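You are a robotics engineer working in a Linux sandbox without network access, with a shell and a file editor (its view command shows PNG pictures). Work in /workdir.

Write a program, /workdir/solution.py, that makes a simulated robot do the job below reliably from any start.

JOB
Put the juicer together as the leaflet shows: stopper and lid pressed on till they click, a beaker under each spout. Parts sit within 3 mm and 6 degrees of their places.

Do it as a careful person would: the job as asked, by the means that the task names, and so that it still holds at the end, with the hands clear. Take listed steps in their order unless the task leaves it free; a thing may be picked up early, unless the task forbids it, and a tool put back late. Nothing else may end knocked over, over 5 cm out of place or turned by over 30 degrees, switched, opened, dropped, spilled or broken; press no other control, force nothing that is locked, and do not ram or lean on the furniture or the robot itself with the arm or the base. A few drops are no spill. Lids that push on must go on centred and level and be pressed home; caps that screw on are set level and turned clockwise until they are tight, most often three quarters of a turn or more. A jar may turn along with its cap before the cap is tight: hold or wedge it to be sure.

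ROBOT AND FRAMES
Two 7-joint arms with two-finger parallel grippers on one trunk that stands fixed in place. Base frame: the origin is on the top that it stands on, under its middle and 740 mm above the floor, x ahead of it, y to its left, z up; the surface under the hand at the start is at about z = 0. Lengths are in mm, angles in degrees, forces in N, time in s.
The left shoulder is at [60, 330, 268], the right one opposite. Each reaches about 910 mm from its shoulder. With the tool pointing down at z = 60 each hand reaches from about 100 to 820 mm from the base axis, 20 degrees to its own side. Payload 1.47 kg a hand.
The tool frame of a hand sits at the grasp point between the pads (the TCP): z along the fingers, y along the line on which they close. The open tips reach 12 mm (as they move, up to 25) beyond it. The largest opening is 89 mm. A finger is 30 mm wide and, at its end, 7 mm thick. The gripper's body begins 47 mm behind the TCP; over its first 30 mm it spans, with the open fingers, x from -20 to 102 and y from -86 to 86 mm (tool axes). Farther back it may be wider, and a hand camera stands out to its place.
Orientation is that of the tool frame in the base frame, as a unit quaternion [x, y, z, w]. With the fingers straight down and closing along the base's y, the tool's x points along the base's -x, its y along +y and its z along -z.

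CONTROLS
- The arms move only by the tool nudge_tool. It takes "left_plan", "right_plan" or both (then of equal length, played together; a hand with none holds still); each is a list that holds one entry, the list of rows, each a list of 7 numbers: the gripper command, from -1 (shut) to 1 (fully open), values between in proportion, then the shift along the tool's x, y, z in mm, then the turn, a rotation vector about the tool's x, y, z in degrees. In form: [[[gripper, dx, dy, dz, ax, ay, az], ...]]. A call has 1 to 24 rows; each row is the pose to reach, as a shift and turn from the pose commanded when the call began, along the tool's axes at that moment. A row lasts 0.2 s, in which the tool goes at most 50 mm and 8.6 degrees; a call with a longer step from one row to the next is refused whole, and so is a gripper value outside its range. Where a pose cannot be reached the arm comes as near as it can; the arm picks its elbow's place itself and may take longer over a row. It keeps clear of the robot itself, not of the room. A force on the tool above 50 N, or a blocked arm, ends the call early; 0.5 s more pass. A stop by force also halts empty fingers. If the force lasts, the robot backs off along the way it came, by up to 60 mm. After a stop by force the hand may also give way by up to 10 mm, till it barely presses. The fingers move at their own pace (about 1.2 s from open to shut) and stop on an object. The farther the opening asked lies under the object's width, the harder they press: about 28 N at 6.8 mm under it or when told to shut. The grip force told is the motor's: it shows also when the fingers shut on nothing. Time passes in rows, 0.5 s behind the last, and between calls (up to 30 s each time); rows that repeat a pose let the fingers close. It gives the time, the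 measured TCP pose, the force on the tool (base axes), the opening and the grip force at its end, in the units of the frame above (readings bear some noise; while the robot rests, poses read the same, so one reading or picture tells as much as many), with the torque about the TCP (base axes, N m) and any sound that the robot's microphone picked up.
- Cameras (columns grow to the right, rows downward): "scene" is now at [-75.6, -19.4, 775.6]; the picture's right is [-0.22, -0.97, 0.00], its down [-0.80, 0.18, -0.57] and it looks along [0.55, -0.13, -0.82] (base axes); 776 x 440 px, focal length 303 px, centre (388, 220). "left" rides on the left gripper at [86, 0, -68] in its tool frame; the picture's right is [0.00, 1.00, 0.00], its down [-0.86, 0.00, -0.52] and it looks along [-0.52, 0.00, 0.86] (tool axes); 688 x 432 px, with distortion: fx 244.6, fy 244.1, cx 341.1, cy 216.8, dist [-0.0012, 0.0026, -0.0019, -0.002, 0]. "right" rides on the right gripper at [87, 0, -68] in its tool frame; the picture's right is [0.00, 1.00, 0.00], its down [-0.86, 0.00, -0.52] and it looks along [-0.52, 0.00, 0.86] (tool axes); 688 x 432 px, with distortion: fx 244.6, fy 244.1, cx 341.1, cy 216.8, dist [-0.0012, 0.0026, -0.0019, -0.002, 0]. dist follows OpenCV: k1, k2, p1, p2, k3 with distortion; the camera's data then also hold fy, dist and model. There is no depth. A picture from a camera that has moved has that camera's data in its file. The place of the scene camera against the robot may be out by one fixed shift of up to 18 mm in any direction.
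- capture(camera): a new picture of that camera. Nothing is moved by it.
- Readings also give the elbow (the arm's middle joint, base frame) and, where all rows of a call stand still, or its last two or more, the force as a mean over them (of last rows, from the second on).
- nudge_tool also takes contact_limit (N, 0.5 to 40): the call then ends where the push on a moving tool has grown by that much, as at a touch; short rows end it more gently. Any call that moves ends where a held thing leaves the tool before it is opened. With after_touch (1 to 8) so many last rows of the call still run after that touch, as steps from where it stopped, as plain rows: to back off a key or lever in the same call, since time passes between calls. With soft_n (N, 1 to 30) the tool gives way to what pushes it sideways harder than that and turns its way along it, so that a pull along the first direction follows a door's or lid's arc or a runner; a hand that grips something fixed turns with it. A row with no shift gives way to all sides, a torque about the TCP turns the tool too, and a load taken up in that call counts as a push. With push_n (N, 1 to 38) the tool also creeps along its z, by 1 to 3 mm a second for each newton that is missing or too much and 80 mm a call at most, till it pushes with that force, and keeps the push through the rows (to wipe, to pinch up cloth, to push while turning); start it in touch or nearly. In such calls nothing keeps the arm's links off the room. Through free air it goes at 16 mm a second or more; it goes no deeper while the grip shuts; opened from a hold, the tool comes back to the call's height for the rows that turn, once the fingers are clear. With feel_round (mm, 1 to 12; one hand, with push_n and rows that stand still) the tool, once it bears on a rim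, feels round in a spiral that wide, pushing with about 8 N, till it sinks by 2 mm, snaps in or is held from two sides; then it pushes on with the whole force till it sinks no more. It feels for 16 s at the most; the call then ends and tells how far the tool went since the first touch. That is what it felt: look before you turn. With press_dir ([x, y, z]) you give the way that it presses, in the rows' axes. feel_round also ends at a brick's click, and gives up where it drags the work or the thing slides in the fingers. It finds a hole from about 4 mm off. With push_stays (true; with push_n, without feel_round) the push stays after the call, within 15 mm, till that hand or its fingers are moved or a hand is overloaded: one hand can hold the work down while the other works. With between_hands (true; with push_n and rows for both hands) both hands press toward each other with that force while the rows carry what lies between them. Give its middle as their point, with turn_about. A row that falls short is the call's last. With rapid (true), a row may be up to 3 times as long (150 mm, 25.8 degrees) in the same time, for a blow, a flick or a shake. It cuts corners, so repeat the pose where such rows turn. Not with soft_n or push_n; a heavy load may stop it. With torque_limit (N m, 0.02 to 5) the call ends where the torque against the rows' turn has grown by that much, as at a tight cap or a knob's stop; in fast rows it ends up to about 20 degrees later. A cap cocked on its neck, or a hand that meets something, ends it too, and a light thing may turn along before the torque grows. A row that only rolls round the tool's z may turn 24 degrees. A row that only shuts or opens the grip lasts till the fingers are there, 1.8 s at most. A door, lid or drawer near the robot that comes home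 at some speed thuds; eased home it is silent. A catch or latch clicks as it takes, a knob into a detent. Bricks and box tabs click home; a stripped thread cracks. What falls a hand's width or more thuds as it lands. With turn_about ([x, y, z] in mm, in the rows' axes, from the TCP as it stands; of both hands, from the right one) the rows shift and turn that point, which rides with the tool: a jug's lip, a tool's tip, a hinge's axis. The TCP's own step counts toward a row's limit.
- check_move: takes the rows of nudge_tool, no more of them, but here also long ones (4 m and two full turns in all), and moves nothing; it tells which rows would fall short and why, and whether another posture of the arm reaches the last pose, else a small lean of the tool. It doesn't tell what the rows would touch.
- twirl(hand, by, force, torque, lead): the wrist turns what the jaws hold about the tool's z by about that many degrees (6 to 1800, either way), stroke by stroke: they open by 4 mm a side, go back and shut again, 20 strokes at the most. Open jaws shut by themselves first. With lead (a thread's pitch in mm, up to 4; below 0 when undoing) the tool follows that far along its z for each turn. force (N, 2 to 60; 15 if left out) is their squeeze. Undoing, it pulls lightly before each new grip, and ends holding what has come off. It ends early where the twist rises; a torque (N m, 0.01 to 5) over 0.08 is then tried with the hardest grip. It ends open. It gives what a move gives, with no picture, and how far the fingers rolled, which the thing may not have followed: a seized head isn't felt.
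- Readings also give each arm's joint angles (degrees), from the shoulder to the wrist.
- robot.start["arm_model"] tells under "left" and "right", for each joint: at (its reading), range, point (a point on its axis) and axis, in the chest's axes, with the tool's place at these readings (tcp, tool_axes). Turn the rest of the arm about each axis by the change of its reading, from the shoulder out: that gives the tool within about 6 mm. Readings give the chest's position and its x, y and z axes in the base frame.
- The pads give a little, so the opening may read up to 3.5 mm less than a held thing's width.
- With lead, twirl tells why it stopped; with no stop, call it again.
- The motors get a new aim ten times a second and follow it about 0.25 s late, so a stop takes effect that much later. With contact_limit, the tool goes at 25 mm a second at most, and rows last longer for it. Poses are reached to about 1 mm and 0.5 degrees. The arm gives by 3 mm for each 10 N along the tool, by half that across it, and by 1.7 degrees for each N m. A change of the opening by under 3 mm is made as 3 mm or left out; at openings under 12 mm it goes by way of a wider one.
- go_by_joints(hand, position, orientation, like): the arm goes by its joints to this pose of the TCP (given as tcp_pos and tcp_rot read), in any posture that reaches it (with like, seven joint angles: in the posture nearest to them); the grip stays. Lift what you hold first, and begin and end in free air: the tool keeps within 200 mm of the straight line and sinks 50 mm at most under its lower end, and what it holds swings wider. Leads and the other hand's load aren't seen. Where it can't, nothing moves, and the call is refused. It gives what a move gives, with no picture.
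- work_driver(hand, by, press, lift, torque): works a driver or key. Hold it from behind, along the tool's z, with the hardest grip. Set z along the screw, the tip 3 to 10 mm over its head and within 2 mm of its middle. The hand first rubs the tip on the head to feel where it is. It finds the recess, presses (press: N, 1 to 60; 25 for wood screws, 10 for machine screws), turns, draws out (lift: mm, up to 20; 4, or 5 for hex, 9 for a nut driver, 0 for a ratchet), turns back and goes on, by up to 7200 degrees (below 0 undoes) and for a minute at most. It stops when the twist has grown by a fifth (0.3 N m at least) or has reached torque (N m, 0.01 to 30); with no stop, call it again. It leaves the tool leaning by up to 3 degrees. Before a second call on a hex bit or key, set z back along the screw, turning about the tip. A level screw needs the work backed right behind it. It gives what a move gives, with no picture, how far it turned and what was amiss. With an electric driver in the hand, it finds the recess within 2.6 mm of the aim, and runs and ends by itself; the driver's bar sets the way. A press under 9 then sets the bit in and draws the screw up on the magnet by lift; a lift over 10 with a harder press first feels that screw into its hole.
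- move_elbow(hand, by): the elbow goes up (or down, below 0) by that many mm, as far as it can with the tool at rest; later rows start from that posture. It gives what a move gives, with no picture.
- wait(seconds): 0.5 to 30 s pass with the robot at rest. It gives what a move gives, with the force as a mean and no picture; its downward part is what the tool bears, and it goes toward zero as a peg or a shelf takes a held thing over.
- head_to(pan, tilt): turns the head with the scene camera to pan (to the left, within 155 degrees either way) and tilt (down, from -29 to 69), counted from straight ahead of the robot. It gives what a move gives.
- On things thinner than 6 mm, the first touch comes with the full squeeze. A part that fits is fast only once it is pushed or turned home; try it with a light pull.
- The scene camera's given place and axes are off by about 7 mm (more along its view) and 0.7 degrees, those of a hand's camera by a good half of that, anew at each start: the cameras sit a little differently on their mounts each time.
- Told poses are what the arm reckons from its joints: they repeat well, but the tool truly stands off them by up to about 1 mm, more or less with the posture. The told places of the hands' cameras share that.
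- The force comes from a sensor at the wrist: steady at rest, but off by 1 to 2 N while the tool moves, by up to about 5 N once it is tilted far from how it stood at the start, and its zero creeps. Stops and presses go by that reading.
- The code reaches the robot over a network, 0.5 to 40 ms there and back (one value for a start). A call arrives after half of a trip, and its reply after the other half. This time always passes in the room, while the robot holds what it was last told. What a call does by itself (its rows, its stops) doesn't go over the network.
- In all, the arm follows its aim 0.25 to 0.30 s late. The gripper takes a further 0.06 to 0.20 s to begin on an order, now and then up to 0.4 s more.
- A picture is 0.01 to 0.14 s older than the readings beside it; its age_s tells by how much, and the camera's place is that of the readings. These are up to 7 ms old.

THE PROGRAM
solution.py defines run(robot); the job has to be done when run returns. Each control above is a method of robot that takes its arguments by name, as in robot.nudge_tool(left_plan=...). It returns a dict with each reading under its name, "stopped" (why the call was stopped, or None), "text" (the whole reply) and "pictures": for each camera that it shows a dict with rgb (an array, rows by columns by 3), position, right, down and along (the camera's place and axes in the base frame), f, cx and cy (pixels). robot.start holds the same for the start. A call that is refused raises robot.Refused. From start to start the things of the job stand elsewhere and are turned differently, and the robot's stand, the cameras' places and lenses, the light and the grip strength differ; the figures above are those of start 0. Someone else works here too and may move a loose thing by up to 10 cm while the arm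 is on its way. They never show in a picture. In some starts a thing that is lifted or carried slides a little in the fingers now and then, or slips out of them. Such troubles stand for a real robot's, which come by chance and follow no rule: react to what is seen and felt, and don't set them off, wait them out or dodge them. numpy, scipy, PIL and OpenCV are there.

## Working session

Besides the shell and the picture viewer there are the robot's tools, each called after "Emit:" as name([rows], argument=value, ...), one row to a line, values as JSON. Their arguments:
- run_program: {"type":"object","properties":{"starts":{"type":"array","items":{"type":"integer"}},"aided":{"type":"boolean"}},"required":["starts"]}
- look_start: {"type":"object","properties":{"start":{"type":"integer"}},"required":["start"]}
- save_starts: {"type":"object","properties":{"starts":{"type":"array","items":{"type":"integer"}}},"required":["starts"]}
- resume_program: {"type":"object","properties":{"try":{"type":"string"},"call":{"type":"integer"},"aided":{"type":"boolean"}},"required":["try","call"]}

Start 0 reads:
clock: 0.0
left_tcp_pos: [341.0, 191.9, 339.2]
left_tcp_rot: [0.002, 1.0, 0.001, 0.0]
left_contact_force: [0.0, 0.0, 0.0]
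left_ft_torque: [0.0, 0.0, 0.0]
left_finger_gap: 88.8
left_finger_force: 0.0
left_joint angles: [68.4, -38.5, -29.1, 127.2, -17.7, 87.8, -134.6]
left_elbow: [30.1, 475.1, 526.1]
right_tcp_pos: [379.0, -99.0, 318.2]
right_tcp_rot: [-0.001, 1.0, 0.0, 0.0]
right_contact_force: [0.0, 0.0, 0.0]
right_ft_torque: [0.0, 0.0, 0.0]
right_finger_gap: 88.8
right_finger_force: 0.1
right_joint angles: [53.5, -17.3, -15.1, 119.1, -4.6, 77.6, -140.0]
right_elbow: [48.0, -368.9, 563.0]
chest position: [-0.1, 0.0, 268.0]
chest axes: [[1.0, 0.0004, 0.0], [-0.0004, 1.0, 0.0], [0.0, 0.0, 1.0]]
head pan, tilt: [-12.9, 55.3]
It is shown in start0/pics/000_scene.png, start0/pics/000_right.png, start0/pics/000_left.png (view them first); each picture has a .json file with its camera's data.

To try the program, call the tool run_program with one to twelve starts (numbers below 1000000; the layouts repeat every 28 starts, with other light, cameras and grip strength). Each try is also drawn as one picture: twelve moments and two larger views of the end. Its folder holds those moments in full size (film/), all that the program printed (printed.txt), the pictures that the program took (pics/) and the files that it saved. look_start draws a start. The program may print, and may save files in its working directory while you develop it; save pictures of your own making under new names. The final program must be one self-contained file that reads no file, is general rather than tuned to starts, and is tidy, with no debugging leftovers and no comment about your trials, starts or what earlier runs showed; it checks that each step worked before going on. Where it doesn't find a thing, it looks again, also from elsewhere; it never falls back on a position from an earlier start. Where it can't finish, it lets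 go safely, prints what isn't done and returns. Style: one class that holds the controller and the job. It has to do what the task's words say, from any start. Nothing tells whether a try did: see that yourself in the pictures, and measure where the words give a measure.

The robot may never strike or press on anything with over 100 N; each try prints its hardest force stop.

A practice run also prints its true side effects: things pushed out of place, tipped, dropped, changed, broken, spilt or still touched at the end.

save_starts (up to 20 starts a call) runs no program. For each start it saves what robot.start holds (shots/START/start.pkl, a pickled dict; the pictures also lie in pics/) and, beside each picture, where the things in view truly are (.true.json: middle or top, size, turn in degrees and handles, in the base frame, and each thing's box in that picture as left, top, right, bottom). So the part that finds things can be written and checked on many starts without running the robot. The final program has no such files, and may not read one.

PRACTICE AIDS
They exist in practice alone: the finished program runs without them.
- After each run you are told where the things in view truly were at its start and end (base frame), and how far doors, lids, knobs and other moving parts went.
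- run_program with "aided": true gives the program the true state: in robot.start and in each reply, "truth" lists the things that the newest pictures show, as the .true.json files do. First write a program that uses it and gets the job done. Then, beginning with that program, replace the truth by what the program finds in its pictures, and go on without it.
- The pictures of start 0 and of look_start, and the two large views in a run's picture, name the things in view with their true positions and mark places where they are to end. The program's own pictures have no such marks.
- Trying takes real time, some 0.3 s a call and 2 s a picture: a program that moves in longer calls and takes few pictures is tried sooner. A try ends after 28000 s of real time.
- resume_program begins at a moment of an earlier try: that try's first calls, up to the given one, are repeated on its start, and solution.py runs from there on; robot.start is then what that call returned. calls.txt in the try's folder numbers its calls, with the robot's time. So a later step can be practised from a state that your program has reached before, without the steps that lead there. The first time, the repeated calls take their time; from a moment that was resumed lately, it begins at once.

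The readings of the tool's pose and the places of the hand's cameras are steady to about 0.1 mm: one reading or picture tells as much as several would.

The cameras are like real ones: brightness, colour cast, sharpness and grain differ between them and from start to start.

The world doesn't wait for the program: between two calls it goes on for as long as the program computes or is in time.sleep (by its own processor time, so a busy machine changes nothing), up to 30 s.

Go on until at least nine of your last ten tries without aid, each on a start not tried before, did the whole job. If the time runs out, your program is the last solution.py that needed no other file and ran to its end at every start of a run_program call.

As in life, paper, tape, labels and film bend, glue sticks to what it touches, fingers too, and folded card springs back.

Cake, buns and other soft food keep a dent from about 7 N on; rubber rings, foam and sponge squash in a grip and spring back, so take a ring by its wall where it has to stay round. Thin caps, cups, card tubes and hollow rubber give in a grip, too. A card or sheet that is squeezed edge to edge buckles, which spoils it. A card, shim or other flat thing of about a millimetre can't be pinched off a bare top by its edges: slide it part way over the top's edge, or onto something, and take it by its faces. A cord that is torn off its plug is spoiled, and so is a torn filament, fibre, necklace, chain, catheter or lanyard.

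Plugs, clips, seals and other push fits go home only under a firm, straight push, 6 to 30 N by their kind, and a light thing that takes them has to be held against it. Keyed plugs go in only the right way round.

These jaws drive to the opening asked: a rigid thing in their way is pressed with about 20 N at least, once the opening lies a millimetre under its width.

```bash
cd /workdir; ls -laR . | head -50; cat start0/pics/*.json; nproc; free -g; python -V; pip list 2>/dev/null
```

```text
.:
total 16
drwxr-xr-x  4 agent agent 4096 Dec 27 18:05 .
drwxr-xr-x 22 root  root  4096 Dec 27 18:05 ..
drwxr-xr-x  2 agent agent 4096 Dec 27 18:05 pics
drwxr-xr-x  3 agent agent 4096 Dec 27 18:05 start0

./pics:
total 8
drwxr-xr-x 2 agent agent 4096 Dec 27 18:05 .
drwxr-xr-x 4 agent agent 4096 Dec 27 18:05 ..

./start0:
total 12
drwxr-xr-x 3 agent agent 4096 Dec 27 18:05 .
drwxr-xr-x 4 agent agent 4096 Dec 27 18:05 ..
drwxr-xr-x 2 agent agent 4096 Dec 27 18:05 pics

./start0/pics:
total 1428
drwxr-xr-x 2 agent agent   4096 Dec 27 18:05 .
drwxr-xr-x 3 agent agent   4096 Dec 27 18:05 ..
-rw-r--r-- 1 agent agent    270 Jan  1  1970 000_left.json
-rw-r--r-- 1 agent agent 423307 Jan  1  1970 000_left.png
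-rw-r--r-- 1 agent agent    268 Jan  1  1970 000_right.json
-rw-r--r-- 1 agent agent 447676 Jan  1  1970 000_right.png
-rw-r--r-- 1 agent agent    196 Jan  1  1970 000_scene.json
-rw-r--r-- 1 agent agent 563689 Jan  1  1970 000_scene.png
{"position": [255.2, 192.5, 406.2], "right": [0.0024, 1.0, 0.003], "down": [0.8566, -0.0036, 0.5159], "along": [0.5159, 0.0014, -0.8566], "f": 244.6, "cx": 341.1, "cy": 216.8, "fy": 244.1, "dist": [-0.0012, 0.0026, -0.0019, -0.002, 0], "model": "radial", "age_s": 0.044}{"position": [292.7, -98.9, 386.0], "right": [-0.0019, 1.0, 0.0008], "down": [0.8566, 0.0013, 0.516], "along": [0.516, 0.0017, -0.8566], "f": 244.6, "cx": 341.1, "cy": 216.8, "fy": 244.1, "dist": [-0.0012, 0.0026, -0.0019, -0.002, 0], "model": "radial", "age_s": 0.04}{"position": [-75.6, -19.4, 775.6], "right": [-0.2235, -0.9747, 0.0], "down": [-0.8017, 0.1839, -0.5687], "along": [0.5543, -0.1271, -0.8225], "f": 303.3, "cx": 388.0, "cy": 220.0, "age_s": 0.034}2
               total        used        free      shared  buff/cache   available
Mem:               3           0           3           0           0           3
Swap:              0           0           0
Python 3.13.15
```

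View /workdir/start0/pics/000_scene.png

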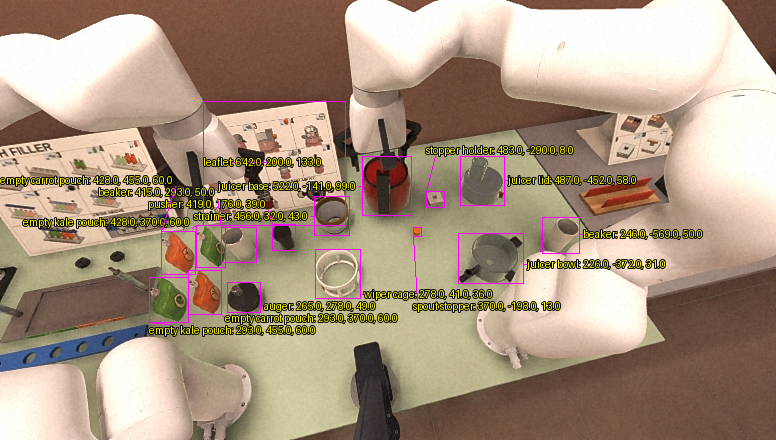

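View /workdir/start0/pics/000_right.png

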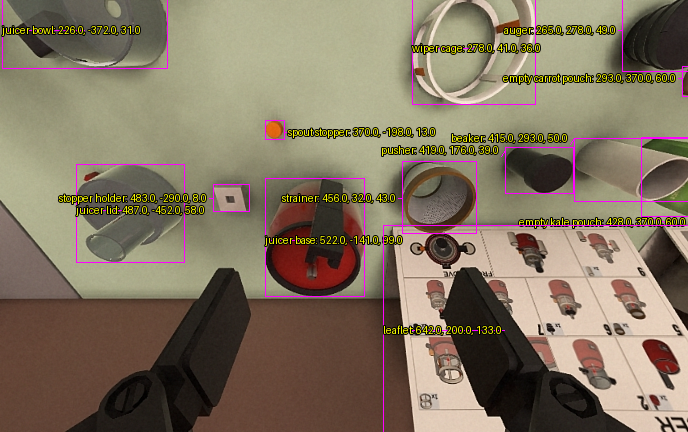

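View /workdir/start0/pics/000_left.png

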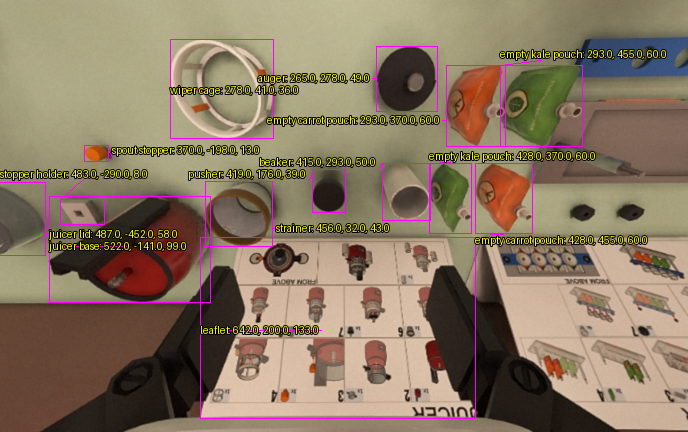

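Emit:
save_starts(starts=[0,1,2,3,4,5,6,7,8,9,10,11,12,13])

```text
shots/0: start.pkl, pics/000_scene.true.json, pics/000_right.true.json, pics/000_left.true.json
shots/1: start.pkl, pics/000_scene.true.json, pics/000_right.true.json, pics/000_left.true.json
shots/2: start.pkl, pics/000_scene.true.json, pics/000_right.true.json, pics/000_left.true.json
shots/3: start.pkl, pics/000_scene.true.json, pics/000_right.true.json, pics/000_left.true.json
shots/4: start.pkl, pics/000_scene.true.json, pics/000_right.true.json, pics/000_left.true.json
shots/5: start.pkl, pics/000_scene.true.json, pics/000_right.true.json, pics/000_left.true.json
shots/6: start.pkl, pics/000_scene.true.json, pics/000_right.true.json, pics/000_left.true.json
shots/7: start.pkl, pics/000_scene.true.json, pics/000_right.true.json, pics/000_left.true.json
shots/8: start.pkl, pics/000_scene.true.json, pics/000_right.true.json, pics/000_left.true.json
shots/9: start.pkl, pics/000_scene.true.json, pics/000_right.true.json, pics/000_left.true.json
shots/10: start.pkl, pics/000_scene.true.json, pics/000_right.true.json, pics/000_left.true.json
shots/11: start.pkl, pics/000_scene.true.json, pics/000_right.true.json, pics/000_left.true.json
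shots/12: start.pkl, pics/000_scene.true.json, pics/000_right.true.json, pics/000_left.true.json
shots/13: start.pkl, pics/000_scene.true.json, pics/000_right.true.json, pics/000_left.true.json
```

Emit:
look_start(start=1)

```text
clock: 0.0
left_tcp_pos: [462.5, 23.2, 375.7]
left_tcp_rot: [-0.001, 1.0, 0.0, 0.001]
left_contact_force: [0.0, 0.0, 0.0]
left_ft_torque: [0.0, 0.0, 0.0]
left_finger_gap: 88.9
left_finger_force: 0.0
left_joint angles: [26.1, 6.7, 12.3, 84.8, -1.5, 88.6, -141.6]
left_elbow: [130.8, 283.0, 553.2]
right_tcp_pos: [355.3, -296.3, 371.2]
right_tcp_rot: [0.0, 1.0, 0.002, 0.001]
right_contact_force: [0.0, 0.0, 0.0]
right_ft_torque: [0.0, 0.0, 0.0]
right_finger_gap: 88.9
right_finger_force: 0.1
right_joint angles: [74.4, -52.0, -37.7, 121.8, -29.4, 101.7, -137.6]
right_elbow: [35.8, -536.0, 481.1]
chest position: [0.1, 0.0, 267.9]
chest axes: [[1.0, 0.0004, 0.0], [-0.0004, 1.0, 0.0], [0.0, 0.0, 1.0]]
head pan, tilt: [-29.3, 60.8]
pictures: runs/002_start1/pics/000_scene.png, runs/002_start1/pics/000_right.png, runs/002_start1/pics/000_left.png
```

Emit:
save_starts(starts=[14,15,16,17,18,19,20,21,22,23,24,25,26,27])

```text
shots/14: start.pkl, pics/000_scene.true.json, pics/000_right.true.json, pics/000_left.true.json
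shots/15: start.pkl, pics/000_scene.true.json, pics/000_right.true.json, pics/000_left.true.json
shots/16: start.pkl, pics/000_scene.true.json, pics/000_right.true.json, pics/000_left.true.json
shots/17: start.pkl, pics/000_scene.true.json, pics/000_right.true.json, pics/000_left.true.json
shots/18: start.pkl, pics/000_scene.true.json, pics/000_right.true.json, pics/000_left.true.json
shots/19: start.pkl, pics/000_scene.true.json, pics/000_right.true.json, pics/000_left.true.json
shots/20: start.pkl, pics/000_scene.true.json, pics/000_right.true.json, pics/000_left.true.json
shots/21: start.pkl, pics/000_scene.true.json, pics/000_right.true.json, pics/000_left.true.json
shots/22: start.pkl, pics/000_scene.true.json, pics/000_right.true.json, pics/000_left.true.json
shots/23: start.pkl, pics/000_scene.true.json, pics/000_right.true.json, pics/000_left.true.json
shots/24: start.pkl, pics/000_scene.true.json, pics/000_right.true.json, pics/000_left.true.json
shots/25: start.pkl, pics/000_scene.true.json, pics/000_right.true.json, pics/000_left.true.json
shots/26: start.pkl, pics/000_scene.true.json, pics/000_right.true.json, pics/000_left.true.json
shots/27: start.pkl, pics/000_scene.true.json, pics/000_right.true.json, pics/000_left.true.json
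```

```bash
cd /workdir; ls shots/0 shots/0/pics; cat shots/0/pics/000_scene.true.json; python -c "
import pickle
s=pickle.load(open('shots/0/start.pkl','rb'))
for k,v in s.items():
    if k!='pictures': print(k,repr(v))
print({k:list(v) for k,v in s['pictures'].items()})
import cv2,scipy,numpy; print(cv2.__version__,scipy.__version__,numpy.__version__)
"
```

```text
shots/0:
pics
start.pkl

shots/0/pics:
000_left.json
000_left.png
000_left.true.json
000_right.json
000_right.png
000_right.true.json
000_scene.json
000_scene.png
000_scene.true.json
{"time_s": 0.0, "things": [{"name": "juicer base", "centre": [522.0, -141.0, 99.0], "size": [148.0, 166.0, 198.0], "yaw": 73.0, "tilt": 0, "foot_top_z": [0.0, 198.0], "box": [362, 156, 411, 215]}, {"name": "juicer bowl", "centre": [226.0, -372.0, 31.0], "size": [213.0, 136.0, 62.0], "yaw": 111.0, "tilt": 0, "foot_top_z": [0.0, 62.0], "box": [458, 233, 523, 283]}, {"name": "wiper cage", "centre": [278.0, 41.0, 36.0], "size": [107.0, 107.0, 71.0], "yaw": 115.0, "tilt": 0, "foot_top_z": [0.0, 71.0], "box": [315, 249, 360, 298]}, {"name": "strainer", "centre": [456.0, 32.0, 43.0], "size": [95.0, 95.0, 85.0], "yaw": -160.0, "tilt": 0, "foot_top_z": [0.0, 85.0], "box": [314, 196, 349, 235]}, {"name": "auger", "centre": [265.0, 278.0, 49.0], "size": [73.0, 73.0, 98.0], "yaw": -114.0, "tilt": 0, "foot_top_z": [0.0, 98.0], "box": [227, 282, 260, 312]}, {"name": "pusher", "centre": [419.0, 176.0, 39.0], "size": [50.0, 50.0, 78.0], "yaw": -171.0, "tilt": 0, "foot_top_z": [0.0, 78.0], "box": [272, 224, 295, 250]}, {"name": "beaker", "centre": [415.0, 293.0, 50.0], "size": [57.0, 56.0, 100.0], "yaw": -172.0, "tilt": 0, "foot_top_z": [0.0, 100.0], "box": [221, 227, 256, 262]}, {"name": "beaker", "centre": [246.0, -569.0, 50.0], "size": [57.0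, 56.0, 100.0], "yaw": 116.0, "tilt": 0, "foot_top_z": [0.0, 100.0], "box": [542, 217, 579, 253]}, {"name": "spout stopper", "centre": [370.0, -198.0, 13.0], "size": [22.0, 22.0, 26.0], "yaw": 141.0, "tilt": 0, "foot_top_z": [0.0, 26.0], "box": [413, 227, 421, 236]}, {"name": "juicer lid", "centre": [487.0, -452.0, 58.0], "size": [129.0, 140.0, 115.0], "yaw": 139.0, "tilt": 0, "foot_top_z": [0.0, 115.0], "box": [460, 156, 504, 205]}, {"name": "empty carrot pouch", "centre": [293.0, 370.0, 60.0], "size": [89.0, 36.0, 119.0], "yaw": 0.0, "tilt": 0, "foot_top_z": [0.0, 119.0], "box": [188, 270, 221, 314]}, {"name": "empty kale pouch", "centre": [428.0, 370.0, 60.0], "size": [89.0, 36.0, 119.0], "yaw": 0.0, "tilt": 0, "foot_top_z": [0.0, 119.0], "box": [196, 225, 225, 267]}, {"name": "stopper holder", "centre": [483.0, -290.0, 8.0], "size": [45.0, 45.0, 16.0], "yaw": -90.0, "tilt": 0, "foot_top_z": [0.0, 16.0], "box": [426, 191, 444, 207]}, {"name": "leaflet", "centre": [642.0, 200.0, 133.0], "size": [420.0, 193.0, 265.0], "yaw": -90.0, "tilt": 0, "foot_top_z": [0.0, 265.0], "box": [203, 101, 345, 225]}, {"name": "empty kale pouch", "centre": [293.0, 455.0, 60.0], "size": [89.0, 36.0, 119.0], "yaw": 0.0, "tilt": 0, "foot_top_z": [0.0, 119.0], "box": [149, 277, 188, 322]}, {"name": "empty carrot pouch", "centre": [428.0, 455.0, 60.0], "size": [89.0, 36.0, 119.0], "yaw": 0.0, "tilt": 0, "foot_top_z": [0.0, 119.0], "box": [161, 231, 195, 274]}]}stopped None
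text 'clock: 0.0\nleft_tcp_pos: [341.0, 191.9, 339.2]\nleft_tcp_rot: [0.002, 1.0, 0.001, 0.0]\nleft_contact_force: [0.0, 0.0, 0.0]\nleft_ft_torque: [0.0, 0.0, 0.0]\nleft_finger_gap: 88.8\nleft_finger_force: 0.0\nleft_joint angles: [68.4, -38.5, -29.1, 127.2, -17.7, 87.8, -134.6]\nleft_elbow: [30.1, 475.1, 526.1]\nright_tcp_pos: [379.0, -99.0, 318.2]\nright_tcp_rot: [-0.001, 1.0, 0.0, 0.0]\nright_contact_force: [0.0, 0.0, 0.0]\nright_ft_torque: [0.0, 0.0, 0.0]\nright_finger_gap: 88.8\nright_finger_force: 0.1\nright_joint angles: [53.5, -17.3, -15.1, 119.1, -4.6, 77.6, -140.0]\nright_elbow: [48.0, -368.9, 563.0]\nchest position: [-0.1, 0.0, 268.0]\nchest axes: [[1.0, 0.0004, 0.0], [-0.0004, 1.0, 0.0], [0.0, 0.0, 1.0]]\nhead pan, tilt: [-12.9, 55.3]'
clock 0.0
left_tcp_pos [341.0, 191.9, 339.2]
left_tcp_rot [0.002, 1.0, 0.001, 0.0]
left_contact_force [0.0, 0.0, 0.0]
left_ft_torque [0.0, 0.0, 0.0]
left_finger_gap 88.8
left_finger_force 0.0
left_joint angles [68.4, -38.5, -29.1, 127.2, -17.7, 87.8, -134.6]
left_elbow [30.1, 475.1, 526.1]
right_tcp_pos [379.0, -99.0, 318.2]
right_tcp_rot [-0.001, 1.0, 0.0, 0.0]
right_contact_force [0.0, 0.0, 0.0]
right_ft_torque [0.0, 0.0, 0.0]
right_finger_gap 88.8
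right_finger_force 0.1
right_joint angles [53.5, -17.3, -15.1, 119.1, -4.6, 77.6, -140.0]
right_elbow [48.0, -368.9, 563.0]
chest position [-0.1, 0.0, 268.0]
chest axes [[1.0, 0.0004, 0.0], [-0.0004, 1.0, 0.0], [0.0, 0.0, 1.0]]
head pan, tilt [-12.9, 55.3]
arm_model {'left': {'at': [68.43, -38.47, -29.1, 127.15, -17.7, 87.82, -134.57], 'range': [[-175.0, 175.0], [-116.0, 118.0], [-175.0, 175.0], [-3.0, 181.0], [-175.0, 175.0], [-95.0, 178.0], [-175.0, 175.0]], 'point': [[60.0, 330.0, 0.0], [60.0, 330.0, 0.0], [-7.0, 499.5, 229.4], [29.9, 475.5, 258.0], [288.2, 245.3, 318.2], [288.2, 245.3, 318.2], [341.3, 191.2, 221.1]], 'axis': [[0.0, 0.0, -1.0], [0.93, 0.3676, 0.0], [0.2287, -0.5785, -0.783], [0.6726, 0.6753, -0.3025], [-0.699, 0.714, 0.0396], [0.7146, 0.6995, 0.0014], [0.0001, -0.0021, 1.0]], 'slides': [False, False, False, False, False, False, False], 'tcp': [341.3, 191.5, 71.3], 'tool_axes': [[-1.0, 0.0032, 0.0001], [0.0032, 1.0, 0.0021], [-0.0001, 0.0021, -1.0]]}, 'right': {'at': [53.54, -17.33, -15.12, 119.14, -4.56, 77.65, -140.0], 'range': [[-175.0, 175.0], [-116.0, 118.0], [-175.0, 175.0], [-3.0, 181.0], [-175.0, 175.0], [-95.0, 178.0], [-175.0, 175.0]], 'point': [[60.0, -330.0, 0.0], [60.0, -330.0, 0.0], [8.1, -400.2, 279.7], [47.9, -369.4, 294.8], [320.6, -148.2, 297.1], [320.6, -148.2, 297.1], [378.8, -99.3, 200.1]], 'axis': [[0.0, 0.0, 1.0], [-0.8043, 0.5942, 0.0], [-0.177, -0.2395, 0.9546], [-0.6285, 0.7739, 0.0777], [0.7477, 0.6287, -0.2138], [-0.6435, 0.7654, 0.0], [0.0001, 0.0001, -1.0]], 'slides': [False, False, False, False, False, False, False], 'tcp': [378.8, -99.3, 50.3], 'tool_axes': [[-1.0, -0.001, -0.0001], [-0.001, 1.0, 0.0001], [0.0001, 0.0001, -1.0]]}}
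{'scene': ['position', 'right', 'down', 'along', 'f', 'cx', 'cy', 'age_s', 'rgb'], 'right': ['position', 'right', 'down', 'along', 'f', 'cx', 'cy', 'fy', 'dist', 'model', 'age_s', 'rgb'], 'left': ['position', 'right', 'down', 'along', 'f', 'cx', 'cy', 'fy', 'dist', 'model', 'age_s', 'rgb']}
4.12.0 1.16.1 2.3.5
```

View /workdir/runs/002_start1/pics/000_scene.png

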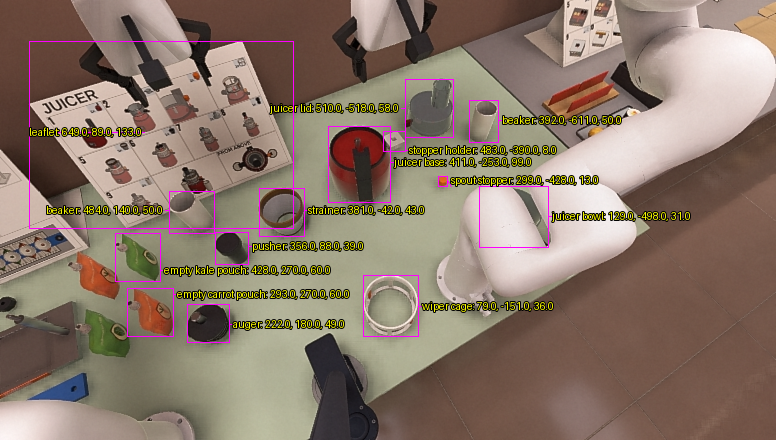

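```bash
cd /workdir; mkdir -p dev; cat > dev/truth.py <<'E'
import json,pickle,glob,numpy as np
def things(s):
    out=[]
    for c in ['scene','right','left']:
        for t in json.load(open(f'/workdir/shots/{s}/pics/000_{c}.true.json'))['things']:
            if not any(o['name']==t['name'] and np.allclose(o['centre'],t['centre'],atol=2) for o in out): out.append(t)
    return out
def start(s): return pickle.load(open(f'/workdir/shots/{s}/start.pkl','rb'))
E
python - <<'E'
import sys; sys.path.insert(0,'dev')
from truth import *
import collections
names=['juicer base','juicer bowl','wiper cage','strainer','auger','pusher','beaker','spout stopper','juicer lid','stopper holder','leaflet']
for s in range(28):
    T=things(s); st=start(s)
    print(s,' '.join(f"{n.split()[-1][:4]}({t['centre'][0]:.0f},{t['centre'][1]:.0f},{t['yaw']:.0f})" for n in names for t in T if t['name']==n))
sz=collections.defaultdict(set)
for s in range(28):
    for t in things(s): sz[t['name']].add((tuple(t['size']),t['tilt'],tuple(t['foot_top_z'])))
for k,v in sz.items(): print(k,v)
for s in range(28):
    st=start(s); print(s,st['left_tcp_pos'],st['right_tcp_pos'],st['head pan, tilt'],st['pictures']['scene']['position'],st['pictures']['scene']['f'],st['pictures']['left']['f'], st['chest position'])
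E
```

```text
0 base(522,-141,73) bowl(226,-372,111) cage(278,41,115) stra(456,32,-160) auge(265,278,-114) push(419,176,-171) beak(415,293,-172) beak(246,-569,116) stop(370,-198,141) lid(487,-452,139) hold(483,-290,-90) leaf(642,200,-90)
1 base(411,-253,72) bowl(129,-498,7) cage(79,-151,29) stra(381,-42,43) auge(222,180,85) push(356,88,131) beak(484,140,101) beak(392,-611,-90) stop(299,-428,-120) lid(510,-518,-6) hold(483,-390,-90) leaf(649,89,-91)
2 base(189,-142,-16) bowl(226,-459,174) cage(299,33,-85) stra(432,22,87) auge(168,71,100) push(379,134,87) beak(600,-219,-103) beak(335,-706,156) stop(351,-287,-53) lid(614,-461,26) hold(483,-390,-90) leaf(644,125,-90)
3 base(261,-169,34) bowl(130,-503,5) cage(305,77,9) stra(460,-171,91) auge(8,132,-118) push(128,-4,6) beak(364,191,-5) beak(411,-638,39) stop(369,-330,-60) lid(568,-419,-136) hold(433,-340,-90) leaf(602,120,-90)
4 base(337,-330,-178) bowl(217,-561,89) cage(145,2,-45) stra(442,-28,-149) auge(209,184,-141) push(359,181,62) beak(475,103,-74) beak(409,-688,131) stop(486,-281,110) lid(453,-528,-89) hold(483,-390,-90) leaf(638,117,-88)
5 base(240,62,130) bowl(231,-180,29) cage(238,257,-5) stra(457,142,22) auge(269,412,-68) push(374,256,-4) beak(463,258,-91) beak(662,-52,26) stop(512,9,-26) lid(572,-318,123) hold(483,-140,-90) leaf(640,396,-89)
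6 base(220,137,42) bowl(208,-94,-2) cage(272,320,-90) stra(460,154,-78) auge(233,435,89) push(406,336,51) beak(478,456,-77) beak(172,-245,129) stop(411,-108,-168) lid(455,-219,88) hold(483,-90,-90) leaf(638,411,-89)
7 base(195,-492,126) bowl(209,-785,120) cage(252,-293,162) stra(417,-345,143) auge(187,-104,-75) push(375,-106,-13) beak(477,-146,-162) beak(301,-1025,89) stop(452,-518,-142) lid(467,-835,-112) leaf(641,-225,-93)
8 base(245,143,-29) bowl(277,-90,-9) cage(241,324,-95) stra(461,335,78) auge(302,465,-20) push(141,429,-83) beak(436,468,-117) beak(283,-283,-67) stop(444,-393,59) lid(511,-230,-42) leaf(639,427,-91)
9 base(205,-161,-64) bowl(345,-411,-96) cage(290,103,-86) stra(450,30,89) auge(223,231,-160) push(158,1,99) beak(444,293,5) beak(450,-590,33) stop(225,-380,30) lid(497,-130,-56) hold(483,-290,-90) leaf(641,206,-92)
10 base(233,81,-152) bowl(185,-159,-178) cage(245,291,-46) stra(505,103,-44) auge(403,311,150) push(282,487,169) beak(482,437,25) beak(271,-342,137) stop(357,-92,-1) lid(420,-272,-93) hold(483,-90,-90) leaf(642,400,-90)
11 base(261,49,102) bowl(337,-257,-89) cage(296,298,-7) stra(444,300,114) auge(272,416,-12) push(369,442,72) beak(413,139,-85) beak(499,-466,-76) stop(530,-1,170) lid(613,-198,-96) hold(483,-140,-90) leaf(643,390,-91)
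12 base(363,0,-90) bowl(291,-189,-175) cage(302,151,175) stra(458,183,-50) auge(100,169,-5) push(206,384,145) beak(303,308,87) beak(366,-384,-47) stop(329,-459,114) lid(544,-333,-73) hold(483,-190,-90) leaf(642,336,-88)
13 base(395,-135,89) bowl(119,-513,-38) cage(122,22,78) stra(321,29,82) auge(295,158,-93) push(74,218,81) beak(391,176,-170) beak(495,-614,-7) stop(291,-257,137) lid(459,-481,-77) hold(433,-340,-90) leaf(560,203,-89)
14 base(289,-292,167) bowl(297,-518,8) cage(93,-179,-140) stra(489,-312,-33) auge(170,87,-4) push(292,43,55) beak(400,-59,-26) beak(339,-796,87) stop(654,-387,153) lid(541,-712,-158) leaf(642,0,-90)
15 base(217,-111,131) bowl(191,-489,-85) cage(219,70,-90) stra(441,168,46) auge(194,237,-13) push(336,300,-108) beak(418,12,94) beak(370,-593,-54) stop(591,-120,-165) lid(471,-452,171) hold(483,-290,-90) leaf(645,229,-92)
16 base(420,-160,87) bowl(308,-387,72) cage(167,-147,-2) stra(318,22,84) auge(449,39,-143) push(331,124,179) beak(167,148,50) beak(311,-712,-98) stop(654,-246,69) lid(532,-524,-66) hold(483,-390,-90) leaf(641,140,-92)
17 base(297,-311,-71) bowl(206,-591,-142) cage(192,-119,-62) stra(410,-77,91) auge(255,70,22) push(378,40,83) beak(486,76,173) beak(444,-800,104) stop(488,-377,138) lid(449,-612,179) leaf(640,-24,-91)
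18 base(400,55,-1) bowl(257,-303,-175) cage(434,244,86) stra(191,-100,71) auge(148,172,2) push(320,323,-43) beak(432,351,-85) beak(279,-459,27) stop(575,-48,-158) lid(473,-323,86) hold(483,-190,-90) leaf(614,329,-91)
19 base(321,-116,-24) bowl(236,-414,84) cage(248,83,-173) stra(480,86,170) auge(186,216,172) push(282,284,90) beak(375,136,-77) beak(484,-634,-82) stop(532,-200,130) lid(455,-453,-58) hold(483,-290,-90) leaf(649,177,-90)
20 base(339,-23,-79) bowl(233,-396,86) cage(405,168,-87) stra(516,-177,-3) auge(174,111,-61) push(237,220,178) beak(394,282,144) beak(377,-167,6) stop(269,-222,132) lid(424,-510,-177) hold(483,-290,-90) leaf(612,198,-92)
21 base(241,-255,77) bowl(182,-504,97) cage(205,-31,39) stra(444,-53,61) auge(280,146,47) push(452,183,129) beak(428,94,-10) beak(395,-561,123) stop(411,-203,154) lid(556,-224,-59) hold(483,-390,-90) leaf(642,100,-90)
22 base(508,-367,-93) bowl(193,-521,95) cage(308,-150,-95) stra(456,-130,100) auge(201,93,172) push(334,80,-48) beak(450,22,-92) beak(348,-543,-43) stop(497,-220,-138) lid(599,-609,77) hold(483,-490,-90) leaf(637,-5,-92)
23 base(219,-80,158) bowl(271,-322,157) cage(91,108,-2) stra(460,115,-112) auge(199,278,98) push(337,110,-62) beak(388,280,152) beak(288,-608,163) stop(572,-241,-140) lid(599,-462,84) hold(483,-290,-90) leaf(642,200,-90)
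24 base(346,-233,12) bowl(374,-617,108) cage(154,-110,-42) stra(427,-27,-157) auge(126,137,78) push(331,154,-136) beak(428,175,78) beak(306,-415,-33) stop(495,-206,-113) lid(581,-558,92) hold(483,-390,-90) leaf(626,75,-90)
25 base(336,46,-83) bowl(147,-144,168) cage(150,135,73) stra(383,270,141) auge(201,439,75) push(379,410,1) beak(467,441,1) beak(344,-446,-126) stop(325,166,144) lid(554,-273,20) hold(483,-140,-90) leaf(635,395,-89)
26 base(287,143,-112) bowl(206,-156,-149) cage(256,360,177) stra(529,56,-10) auge(420,463,45) push(491,323,25) beak(481,230,-110) beak(433,-384,-8) stop(407,-3,73) lid(440,-225,176) hold(483,-90,-90) leaf(642,400,-90)
27 base(562,-255,-179) bowl(259,-455,93) cage(211,-80,-98) stra(413,-63,-12) auge(299,163,-56) push(402,143,-133) beak(492,166,-161) beak(285,-636,155) stop(240,-244,-11) lid(470,-534,-16) hold(483,-390,-90) leaf(642,100,-90)
juicer base {((148.0, 166.0, 198.0), 0, (0.0, 198.0))}
juicer bowl {((213.0, 136.0, 62.0), 0, (0.0, 62.0))}
wiper cage {((107.0, 107.0, 71.0), 0, (0.0, 71.0))}
strainer {((95.0, 95.0, 85.0), 0, (0.0, 85.0))}
auger {((73.0, 73.0, 98.0), 0, (0.0, 98.0))}
pusher {((50.0, 50.0, 78.0), 0, (0.0, 78.0))}
beaker {((57.0, 56.0, 100.0), 0, (0.0, 100.0))}
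spout stopper {((22.0, 22.0, 26.0), 0, (0.0, 26.0))}
juicer lid {((129.0, 140.0, 115.0), 0, (0.0, 115.0))}
empty carrot pouch {((89.0, 36.0, 119.0), 0, (0.0, 119.0))}
empty kale pouch {((89.0, 36.0, 119.0), 0, (0.0, 119.0))}
stopper holder {((45.0, 45.0, 16.0), 0, (0.0, 16.0))}
leaflet {((420.0, 193.0, 265.0), 0, (0.0, 265.0))}
thumb nut {((31.0, 31.0, 19.0), 0, (0.0, 19.0))}
small croquette {((45.0, 43.0, 26.0), 0, (4.0, 30.0))}
0 [341.0, 191.9, 339.2] [379.0, -99.0, 318.2] [-12.9, 55.3] [-75.6 -19.4 775.6] 303.3 244.6 [-0.1, 0.0, 268.0]
1 [462.5, 23.2, 375.7] [355.3, -296.3, 371.2] [-29.3, 60.8] [-91.5 -38.4 767.7] 356.3 244.6 [0.1, 0.0, 267.9]
2 [388.9, 45.3, 328.8] [349.1, -378.4, 393.2] [-23.3, 58.0] [-84.  -32.7 771.6] 285.7 244.6 [-0.0, -0.2, 267.9]
3 [384.6, 74.6, 373.6] [341.1, -192.1, 403.5] [-28.1, 66.1] [-98.3 -33.1 761. ] 315.4 244.6 [-0.1, 0.0, 268.1]
4 [316.9, 48.4, 370.5] [338.3, -315.9, 361.6] [-24.8, 61.1] [-89.1 -32.8 767.4] 304.7 244.6 [0.0, -0.0, 268.0]
5 [311.4, 419.5, 381.6] [389.1, 40.6, 330.5] [1.1, 58.7] [-78.4   1.5 770.6] 320.5 244.6 [0.0, -0.0, 267.9]
6 [374.8, 519.8, 367.1] [391.1, 21.5, 388.6] [17.5, 62.1] [-87.1  23.  766.1] 286.0 244.6 [-0.1, 0.2, 267.9]
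7 [390.7, -28.6, 316.2] [68.7, -730.6, 394.8] [-35.7, 55.7] [-90.1 -50.2 775.1] 278.2 244.6 [-0.1, 0.1, 268.0]
8 [343.7, 405.5, 338.7] [315.6, 51.7, 403.9] [3.9, 59.8] [-80.1   5.4 769.3] 289.4 244.6 [0.0, 0.2, 267.8]
9 [373.5, 117.0, 399.4] [358.2, -158.2, 347.8] [-15.1, 60.2] [-83.3 -20.8 768.6] 309.8 244.6 [-0.1, 0.3, 268.0]
10 [403.1, 461.9, 400.9] [387.0, 60.8, 298.2] [8.2, 62.4] [-84.8  10.8 765.6] 311.1 244.6 [0.2, -0.0, 267.9]
11 [387.7, 520.2, 294.4] [462.2, -25.6, 383.2] [4.4, 57.8] [-77.3   6.4 772. ] 353.0 244.6 [0.0, -0.0, 267.9]
12 [395.1, 241.2, 343.7] [361.2, -151.4, 355.8] [8.2, 62.0] [-84.1  10.9 766.2] 262.5 244.6 [-0.0, 0.0, 267.9]
13 [372.4, 119.8, 302.4] [337.4, -198.5, 372.2] [-29.2, 63.9] [-95.9 -36.  763.6] 290.5 244.6 [-0.2, 0.2, 268.0]
14 [462.7, -15.1, 359.8] [186.5, -709.8, 386.6] [-25.3, 60.7] [-88.9 -33.7 767.9] 271.5 244.6 [-0.1, 0.0, 268.0]
15 [370.3, 128.2, 374.2] [420.6, -193.9, 317.7] [-19.4, 60.5] [-85.5 -26.2 768.2] 332.5 244.6 [-0.1, 0.1, 268.0]
16 [381.6, 88.1, 319.7] [380.5, -262.7, 298.7] [-24.5, 59.7] [-87.  -33.3 769.4] 285.4 244.6 [0.0, -0.1, 268.0]
17 [391.3, -12.6, 372.2] [205.5, -703.3, 297.6] [-29.0, 58.7] [-88.4 -39.6 770.8] 317.0 244.6 [0.1, -0.1, 268.0]
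18 [410.6, 391.6, 327.5] [462.3, -23.6, 337.3] [-1.0, 59.9] [-80.1  -1.4 769.1] 277.9 244.6 [0.0, -0.0, 268.0]
19 [369.1, 130.4, 382.0] [344.8, -185.4, 349.3] [-16.5, 59.6] [-83.  -22.7 769.4] 306.9 244.6 [-0.1, 0.1, 267.9]
20 [399.0, 233.1, 295.6] [369.5, -128.1, 365.9] [-26.5, 56.9] [-84.3 -37.7 773.4] 276.1 244.6 [-0.0, -0.0, 267.9]
21 [386.8, 61.8, 320.3] [380.1, -264.3, 350.4] [-36.6, 60.1] [-96.  -47.4 768.7] 297.3 244.6 [-0.1, 0.1, 267.9]
22 [462.1, 11.3, 314.2] [340.4, -411.3, 356.2] [-33.8, 55.1] [-87.6 -48.3 776.1] 353.4 244.6 [0.0, -0.1, 268.1]
23 [346.2, 183.2, 366.8] [377.6, -103.3, 386.5] [-14.7, 60.7] [-83.9 -19.9 768. ] 263.8 244.6 [0.0, 0.3, 268.1]
24 [502.7, 84.7, 346.8] [360.2, -290.9, 352.4] [-21.9, 62.2] [-89.2 -28.5 766. ] 339.1 244.6 [0.1, 0.2, 268.2]
25 [404.9, 497.9, 347.6] [386.1, 66.8, 357.3] [-2.4, 61.5] [-82.7  -3.3 766.8] 328.6 244.6 [-0.2, 0.1, 268.1]
26 [364.8, 387.3, 308.6] [461.9, 28.7, 316.6] [6.1, 62.4] [-84.5   8.  765.6] 344.9 244.6 [-0.0, 0.1, 267.9]
27 [387.5, 51.3, 321.8] [333.6, -204.6, 372.1] [-22.5, 55.5] [-80.1 -33.2 775.5] 314.6 244.6 [-0.0, 0.1, 268.1]
```

```bash
cd /workdir; cat > dev/lib0.py <<'E'
import numpy as np, time
from scipy.spatial.transform import Rotation as Rot
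DOWN=Rot.from_quat([0,1,0,0]).as_matrix()
def rz(a): return Rot.from_euler('z',a,degrees=True).as_matrix()
def ry(a): return Rot.from_euler('y',a,degrees=True).as_matrix()
def rx(a): return Rot.from_euler('x',a,degrees=True).as_matrix()
class Bot:
    def __init__(s,robot):
        s.r=robot; s.last=robot.start; s.grip={'left':1,'right':1}
    def pose(s,h):
        return np.array(s.last[h+'_tcp_pos'],float), Rot.from_quat(s.last[h+'_tcp_rot']).as_matrix()
    def call(s,name,**k):
        t=time.time()
        o=getattr(s.r,name)(**k)
        if 'left_tcp_pos' in o: s.last=o
        return o
    def move(s,h,p,R=None,g=None,step=45,turn=8,**k):
        if g is not None: s.grip[h]=g
        while True:
            p0,R0=s.pose(h)
            if R is None: R=R0
            d=R0.T@(np.array(p,float)-p0); a=Rot.from_matrix(R0.T@R).as_rotvec(degrees=True)
            n=int(max(1,np.ceil(np.linalg.norm(d)/step),np.ceil(np.linalg.norm(a)/turn)))
            rows=[[s.grip[h],*(d*i/n),*(a*i/n)] for i in range(1,min(n,24)+1)]
            rows=[[float(x) for x in r] for r in rows]
            o=s.call('nudge_tool',**{h+'_plan':[rows]},**k)
            if o['stopped']: print('STOP',o['stopped'])
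            if n<=24 or o['stopped']: return o
    def cam_at(s,h,c,R):
        return s.move(h,np.array(c)-R@np.array([86,0,-68.]),R)
E
cat > solution.py <<'E'
import sys; sys.path.insert(0,'/workdir/dev')
exec(open('/workdir/dev/lib0.py').read())
def run(robot):
    b=Bot(robot)
    R=ry(-30)@DOWN
    t=time.time()
    o=b.cam_at('left',[400,200,290],R); print(o['text'],o['pictures'].keys(),time.time()-t)
    o=robot.capture(camera='left'); print(o['text'],o.keys(),time.time()-t)
    for z,x in ((270,530),(170,470)):
        for y in (340,245,155,60):
            o=b.cam_at('left',[x-20,y,z+10],R); print(o['left_tcp_pos'])
            robot.capture(camera='left')
E
```

```text
(no output)
```

```bash
cd /workdir; python - <<'E'
import cv2
im=cv2.imread('shots/1/pics/000_scene.png')
cv2.imwrite('pics/a.png',cv2.resize(im[30:250,20:310],None,fx=4,fy=4,interpolation=cv2.INTER_CUBIC))
E
```

```text
(no output)
```

View /workdir/pics/a.png

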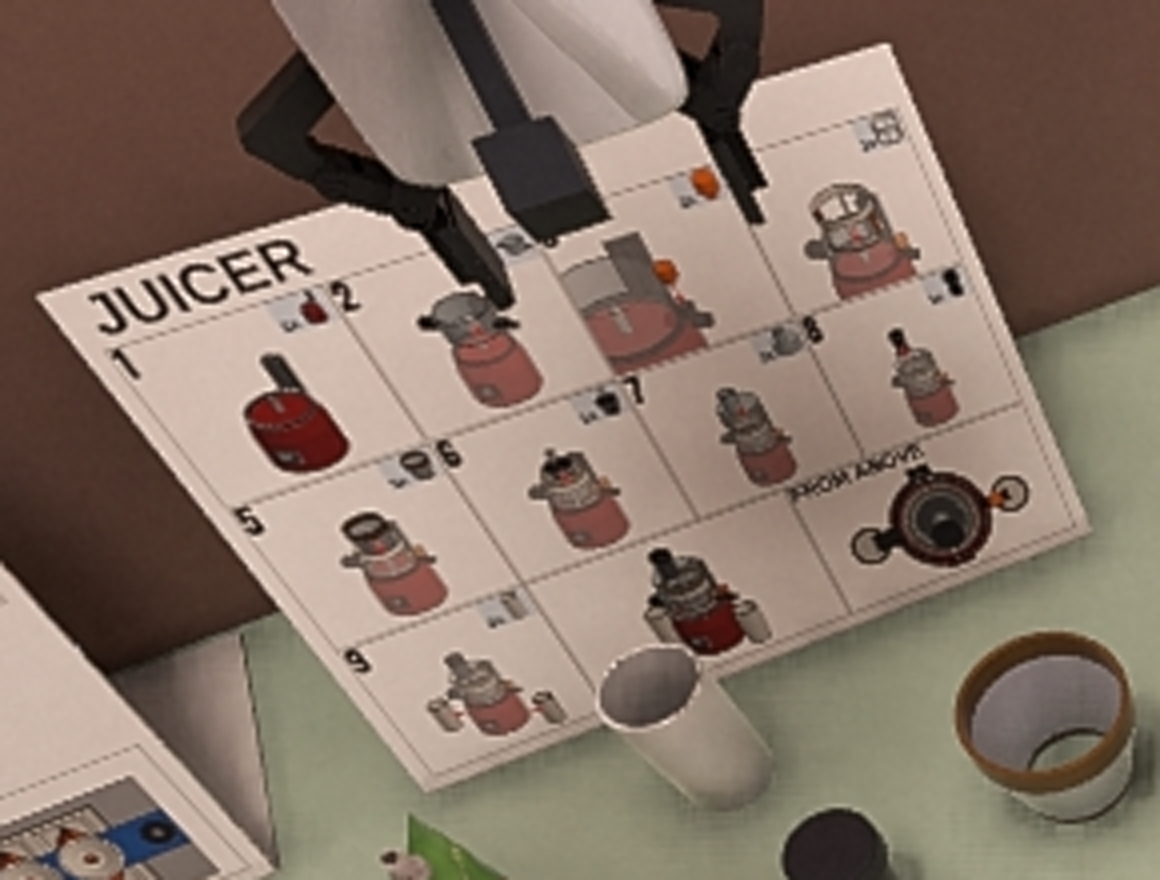

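Emit:
run_program(starts=[0])

```text
start 0: the program ran to its end; ended at 12 s after 18 calls; force stops 0; side effects: none; picture: runs/004_start0/film.png
truly, at the start (base frame, mm): juicer base middle [522.0, -141.0, 99.0], turned 73.0 degrees; juicer bowl middle [226.0, -372.0, 31.0], turned 111.0 degrees; wiper cage middle [278.0, 41.0, 36.0], turned 115.0 degrees; strainer middle [456.0, 32.0, 43.0], turned -160.0 degrees; auger middle [265.0, 278.0, 49.0], turned -114.0 degrees; pusher middle [419.0, 176.0, 39.0], turned -171.0 degrees; beaker middle [415.0, 293.0, 50.0], turned -172.0 degrees; beaker middle [246.0, -569.0, 50.0], turned 116.0 degrees; spout stopper middle [370.0, -198.0, 13.0], turned 141.0 degrees; juicer lid middle [487.0, -452.0, 58.0], turned 139.0 degrees; empty carrot pouch middle [293.0, 370.0, 60.0], turned 0.0 degrees; empty kale pouch middle [428.0, 370.0, 60.0], turned 0.0 degrees; stopper holder middle [483.0, -290.0, 8.0], turned -90.0 degrees; leaflet middle [642.0, 200.0, 133.0], turned -90.0 degrees; empty kale pouch middle [293.0, 455.0, 60.0], turned 0.0 degrees; empty carrot pouch middle [428.0, 455.0, 60.0], turned 0.0 degrees
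truly, at the end (base frame, mm): juicer base middle [522.0, -141.0, 99.0], turned 73.0 degrees; juicer bowl middle [226.0, -372.0, 31.0], turned 111.0 degrees; wiper cage middle [278.0, 41.0, 36.0], turned 115.0 degrees; strainer middle [456.0, 32.0, 43.0], turned -160.0 degrees; auger middle [265.0, 278.0, 49.0], turned -114.0 degrees; pusher middle [419.0, 176.0, 39.0], turned -171.0 degrees; beaker middle [415.0, 293.0, 50.0], turned -172.0 degrees; beaker middle [246.0, -569.0, 50.0], turned 116.0 degrees; spout stopper middle [370.0, -198.0, 13.0], turned 141.0 degrees; juicer lid middle [487.0, -452.0, 58.0], turned 139.0 degrees; leaflet middle [642.0, 200.0, 133.0], turned -90.0 degrees; empty kale pouch middle [428.0, 370.0, 60.0], turned 0.0 degrees; stopper holder middle [483.0, -290.0, 8.0], turned -90.0 degrees; empty carrot pouch middle [293.0, 370.0, 60.0], turned 0.0 degrees; empty carrot pouch middle [428.0, 455.0, 60.0], turned 0.0 degrees
clock: 1.4
left_tcp_pos: [508.3, 199.1, 273.7]
left_tcp_rot: [-0.001, 0.967, 0.002, 0.256]
left_contact_force: [-0.2, 0.6, -0.2]
left_ft_torque: [-0.13, -0.02, -0.09]
left_finger_gap: 88.8
left_finger_force: 0.3
left_joint angles: [63.1, -25.9, -40.1, 137.7, -43.4, 41.5, -129.9]
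left_elbow: [49.0, 426.9, 549.0]
right_tcp_pos: [378.9, -98.9, 318.2]
right_tcp_rot: [-0.001, 1.0, 0.0, 0.0]
right_contact_force: [0.1, 0.0, 0.0]
right_ft_torque: [0.0, 0.01, 0.0]
right_finger_gap: 88.8
right_finger_force: 0.0
right_joint angles: [53.6, -17.3, -15.1, 119.1, -4.6, 77.6, -140.0]
right_elbow: [48.0, -368.9, 563.0]
left joints allow a turn about the tool's z of: [60.0, -360.0]
chest position: [-0.1, 0.0, 268.0]
chest axes: [[1.0, 0.0, 0.0], [0.0, 1.0, 0.0], [0.0, 0.0, 1.0]]
head pan, tilt: [-12.9, 55.3] dict_keys([]) 1.4378941059112549
taken dict_keys(['stopped', 'text', 'taken', 'pictures']) 2.9648306369781494
[619.1, 340.5, 265.5]
[618.9, 244.8, 263.8]
[618.9, 156.2, 262.7]
[617.9, 59.7, 264.9]
[558.9, 338.5, 163.3]
[558.4, 245.6, 164.6]
[558.4, 155.4, 164.3]
[558.8, 59.6, 163.8]
```

```bash
cd /workdir; ls runs/004_start0 runs/004_start0/*/; cat runs/004_start0/calls.txt | head -30; python - <<'E'
import cv2,glob,numpy as np
fs=sorted(glob.glob('runs/004_start0/pics/*left.png'))
print(fs)
ims=[cv2.imread(f)[::-1,::-1] for f in fs]
cv2.imwrite('pics/a.png',cv2.resize(ims[-9],None,fx=2,fy=2,interpolation=cv2.INTER_CUBIC))
cv2.imwrite('pics/b.png',np.vstack([np.hstack(ims[-8:-6]),np.hstack(ims[-6:-4])]))
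cv2.imwrite('pics/c.png',np.vstack([np.hstack(ims[-4:-2]),np.hstack(ims[-2:])]))
E
```

```text
runs/004_start0:
calls.txt
film
film.png
pics
printed.txt
solution.py

runs/004_start0/film/:
00_0s.png
01_0s.png
02_5s.png
03_5s.png
04_5s.png
05_5s.png
06_11s.png
07_11s.png
08_11s.png
09_11s.png
10_12s.png
11_12s.png

runs/004_start0/pics/:
000_left.json
000_left.png
000_right.json
000_right.png
000_scene.json
000_scene.png
002_left.json
002_left.png
004_left.json
004_left.png
006_left.json
006_left.png
009_left.json
009_left.png
011_left.json
011_left.png
013_left.json
013_left.png
015_left.json
015_left.png
018_left.json
018_left.png
020_left.json
020_left.png
1 1.4 s nudge_tool
2 1.4 s capture
3 2.8 s nudge_tool
4 2.8 s capture
5 4.2 s nudge_tool
6 4.2 s capture
7 5.2 s nudge_tool
8 5.2 s capture
9 6.4 s nudge_tool
10 6.4 s capture
11 8.7 s nudge_tool
12 8.7 s capture
13 9.8 s nudge_tool
14 9.9 s capture
15 11.0 s nudge_tool
16 11.1 s capture
17 12.2 s nudge_tool
18 12.3 s capture
['runs/004_start0/pics/000_left.png', 'runs/004_start0/pics/002_left.png', 'runs/004_start0/pics/004_left.png', 'runs/004_start0/pics/006_left.png', 'runs/004_start0/pics/009_left.png', 'runs/004_start0/pics/011_left.png', 'runs/004_start0/pics/013_left.png', 'runs/004_start0/pics/015_left.png', 'runs/004_start0/pics/018_left.png', 'runs/004_start0/pics/020_left.png']
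```

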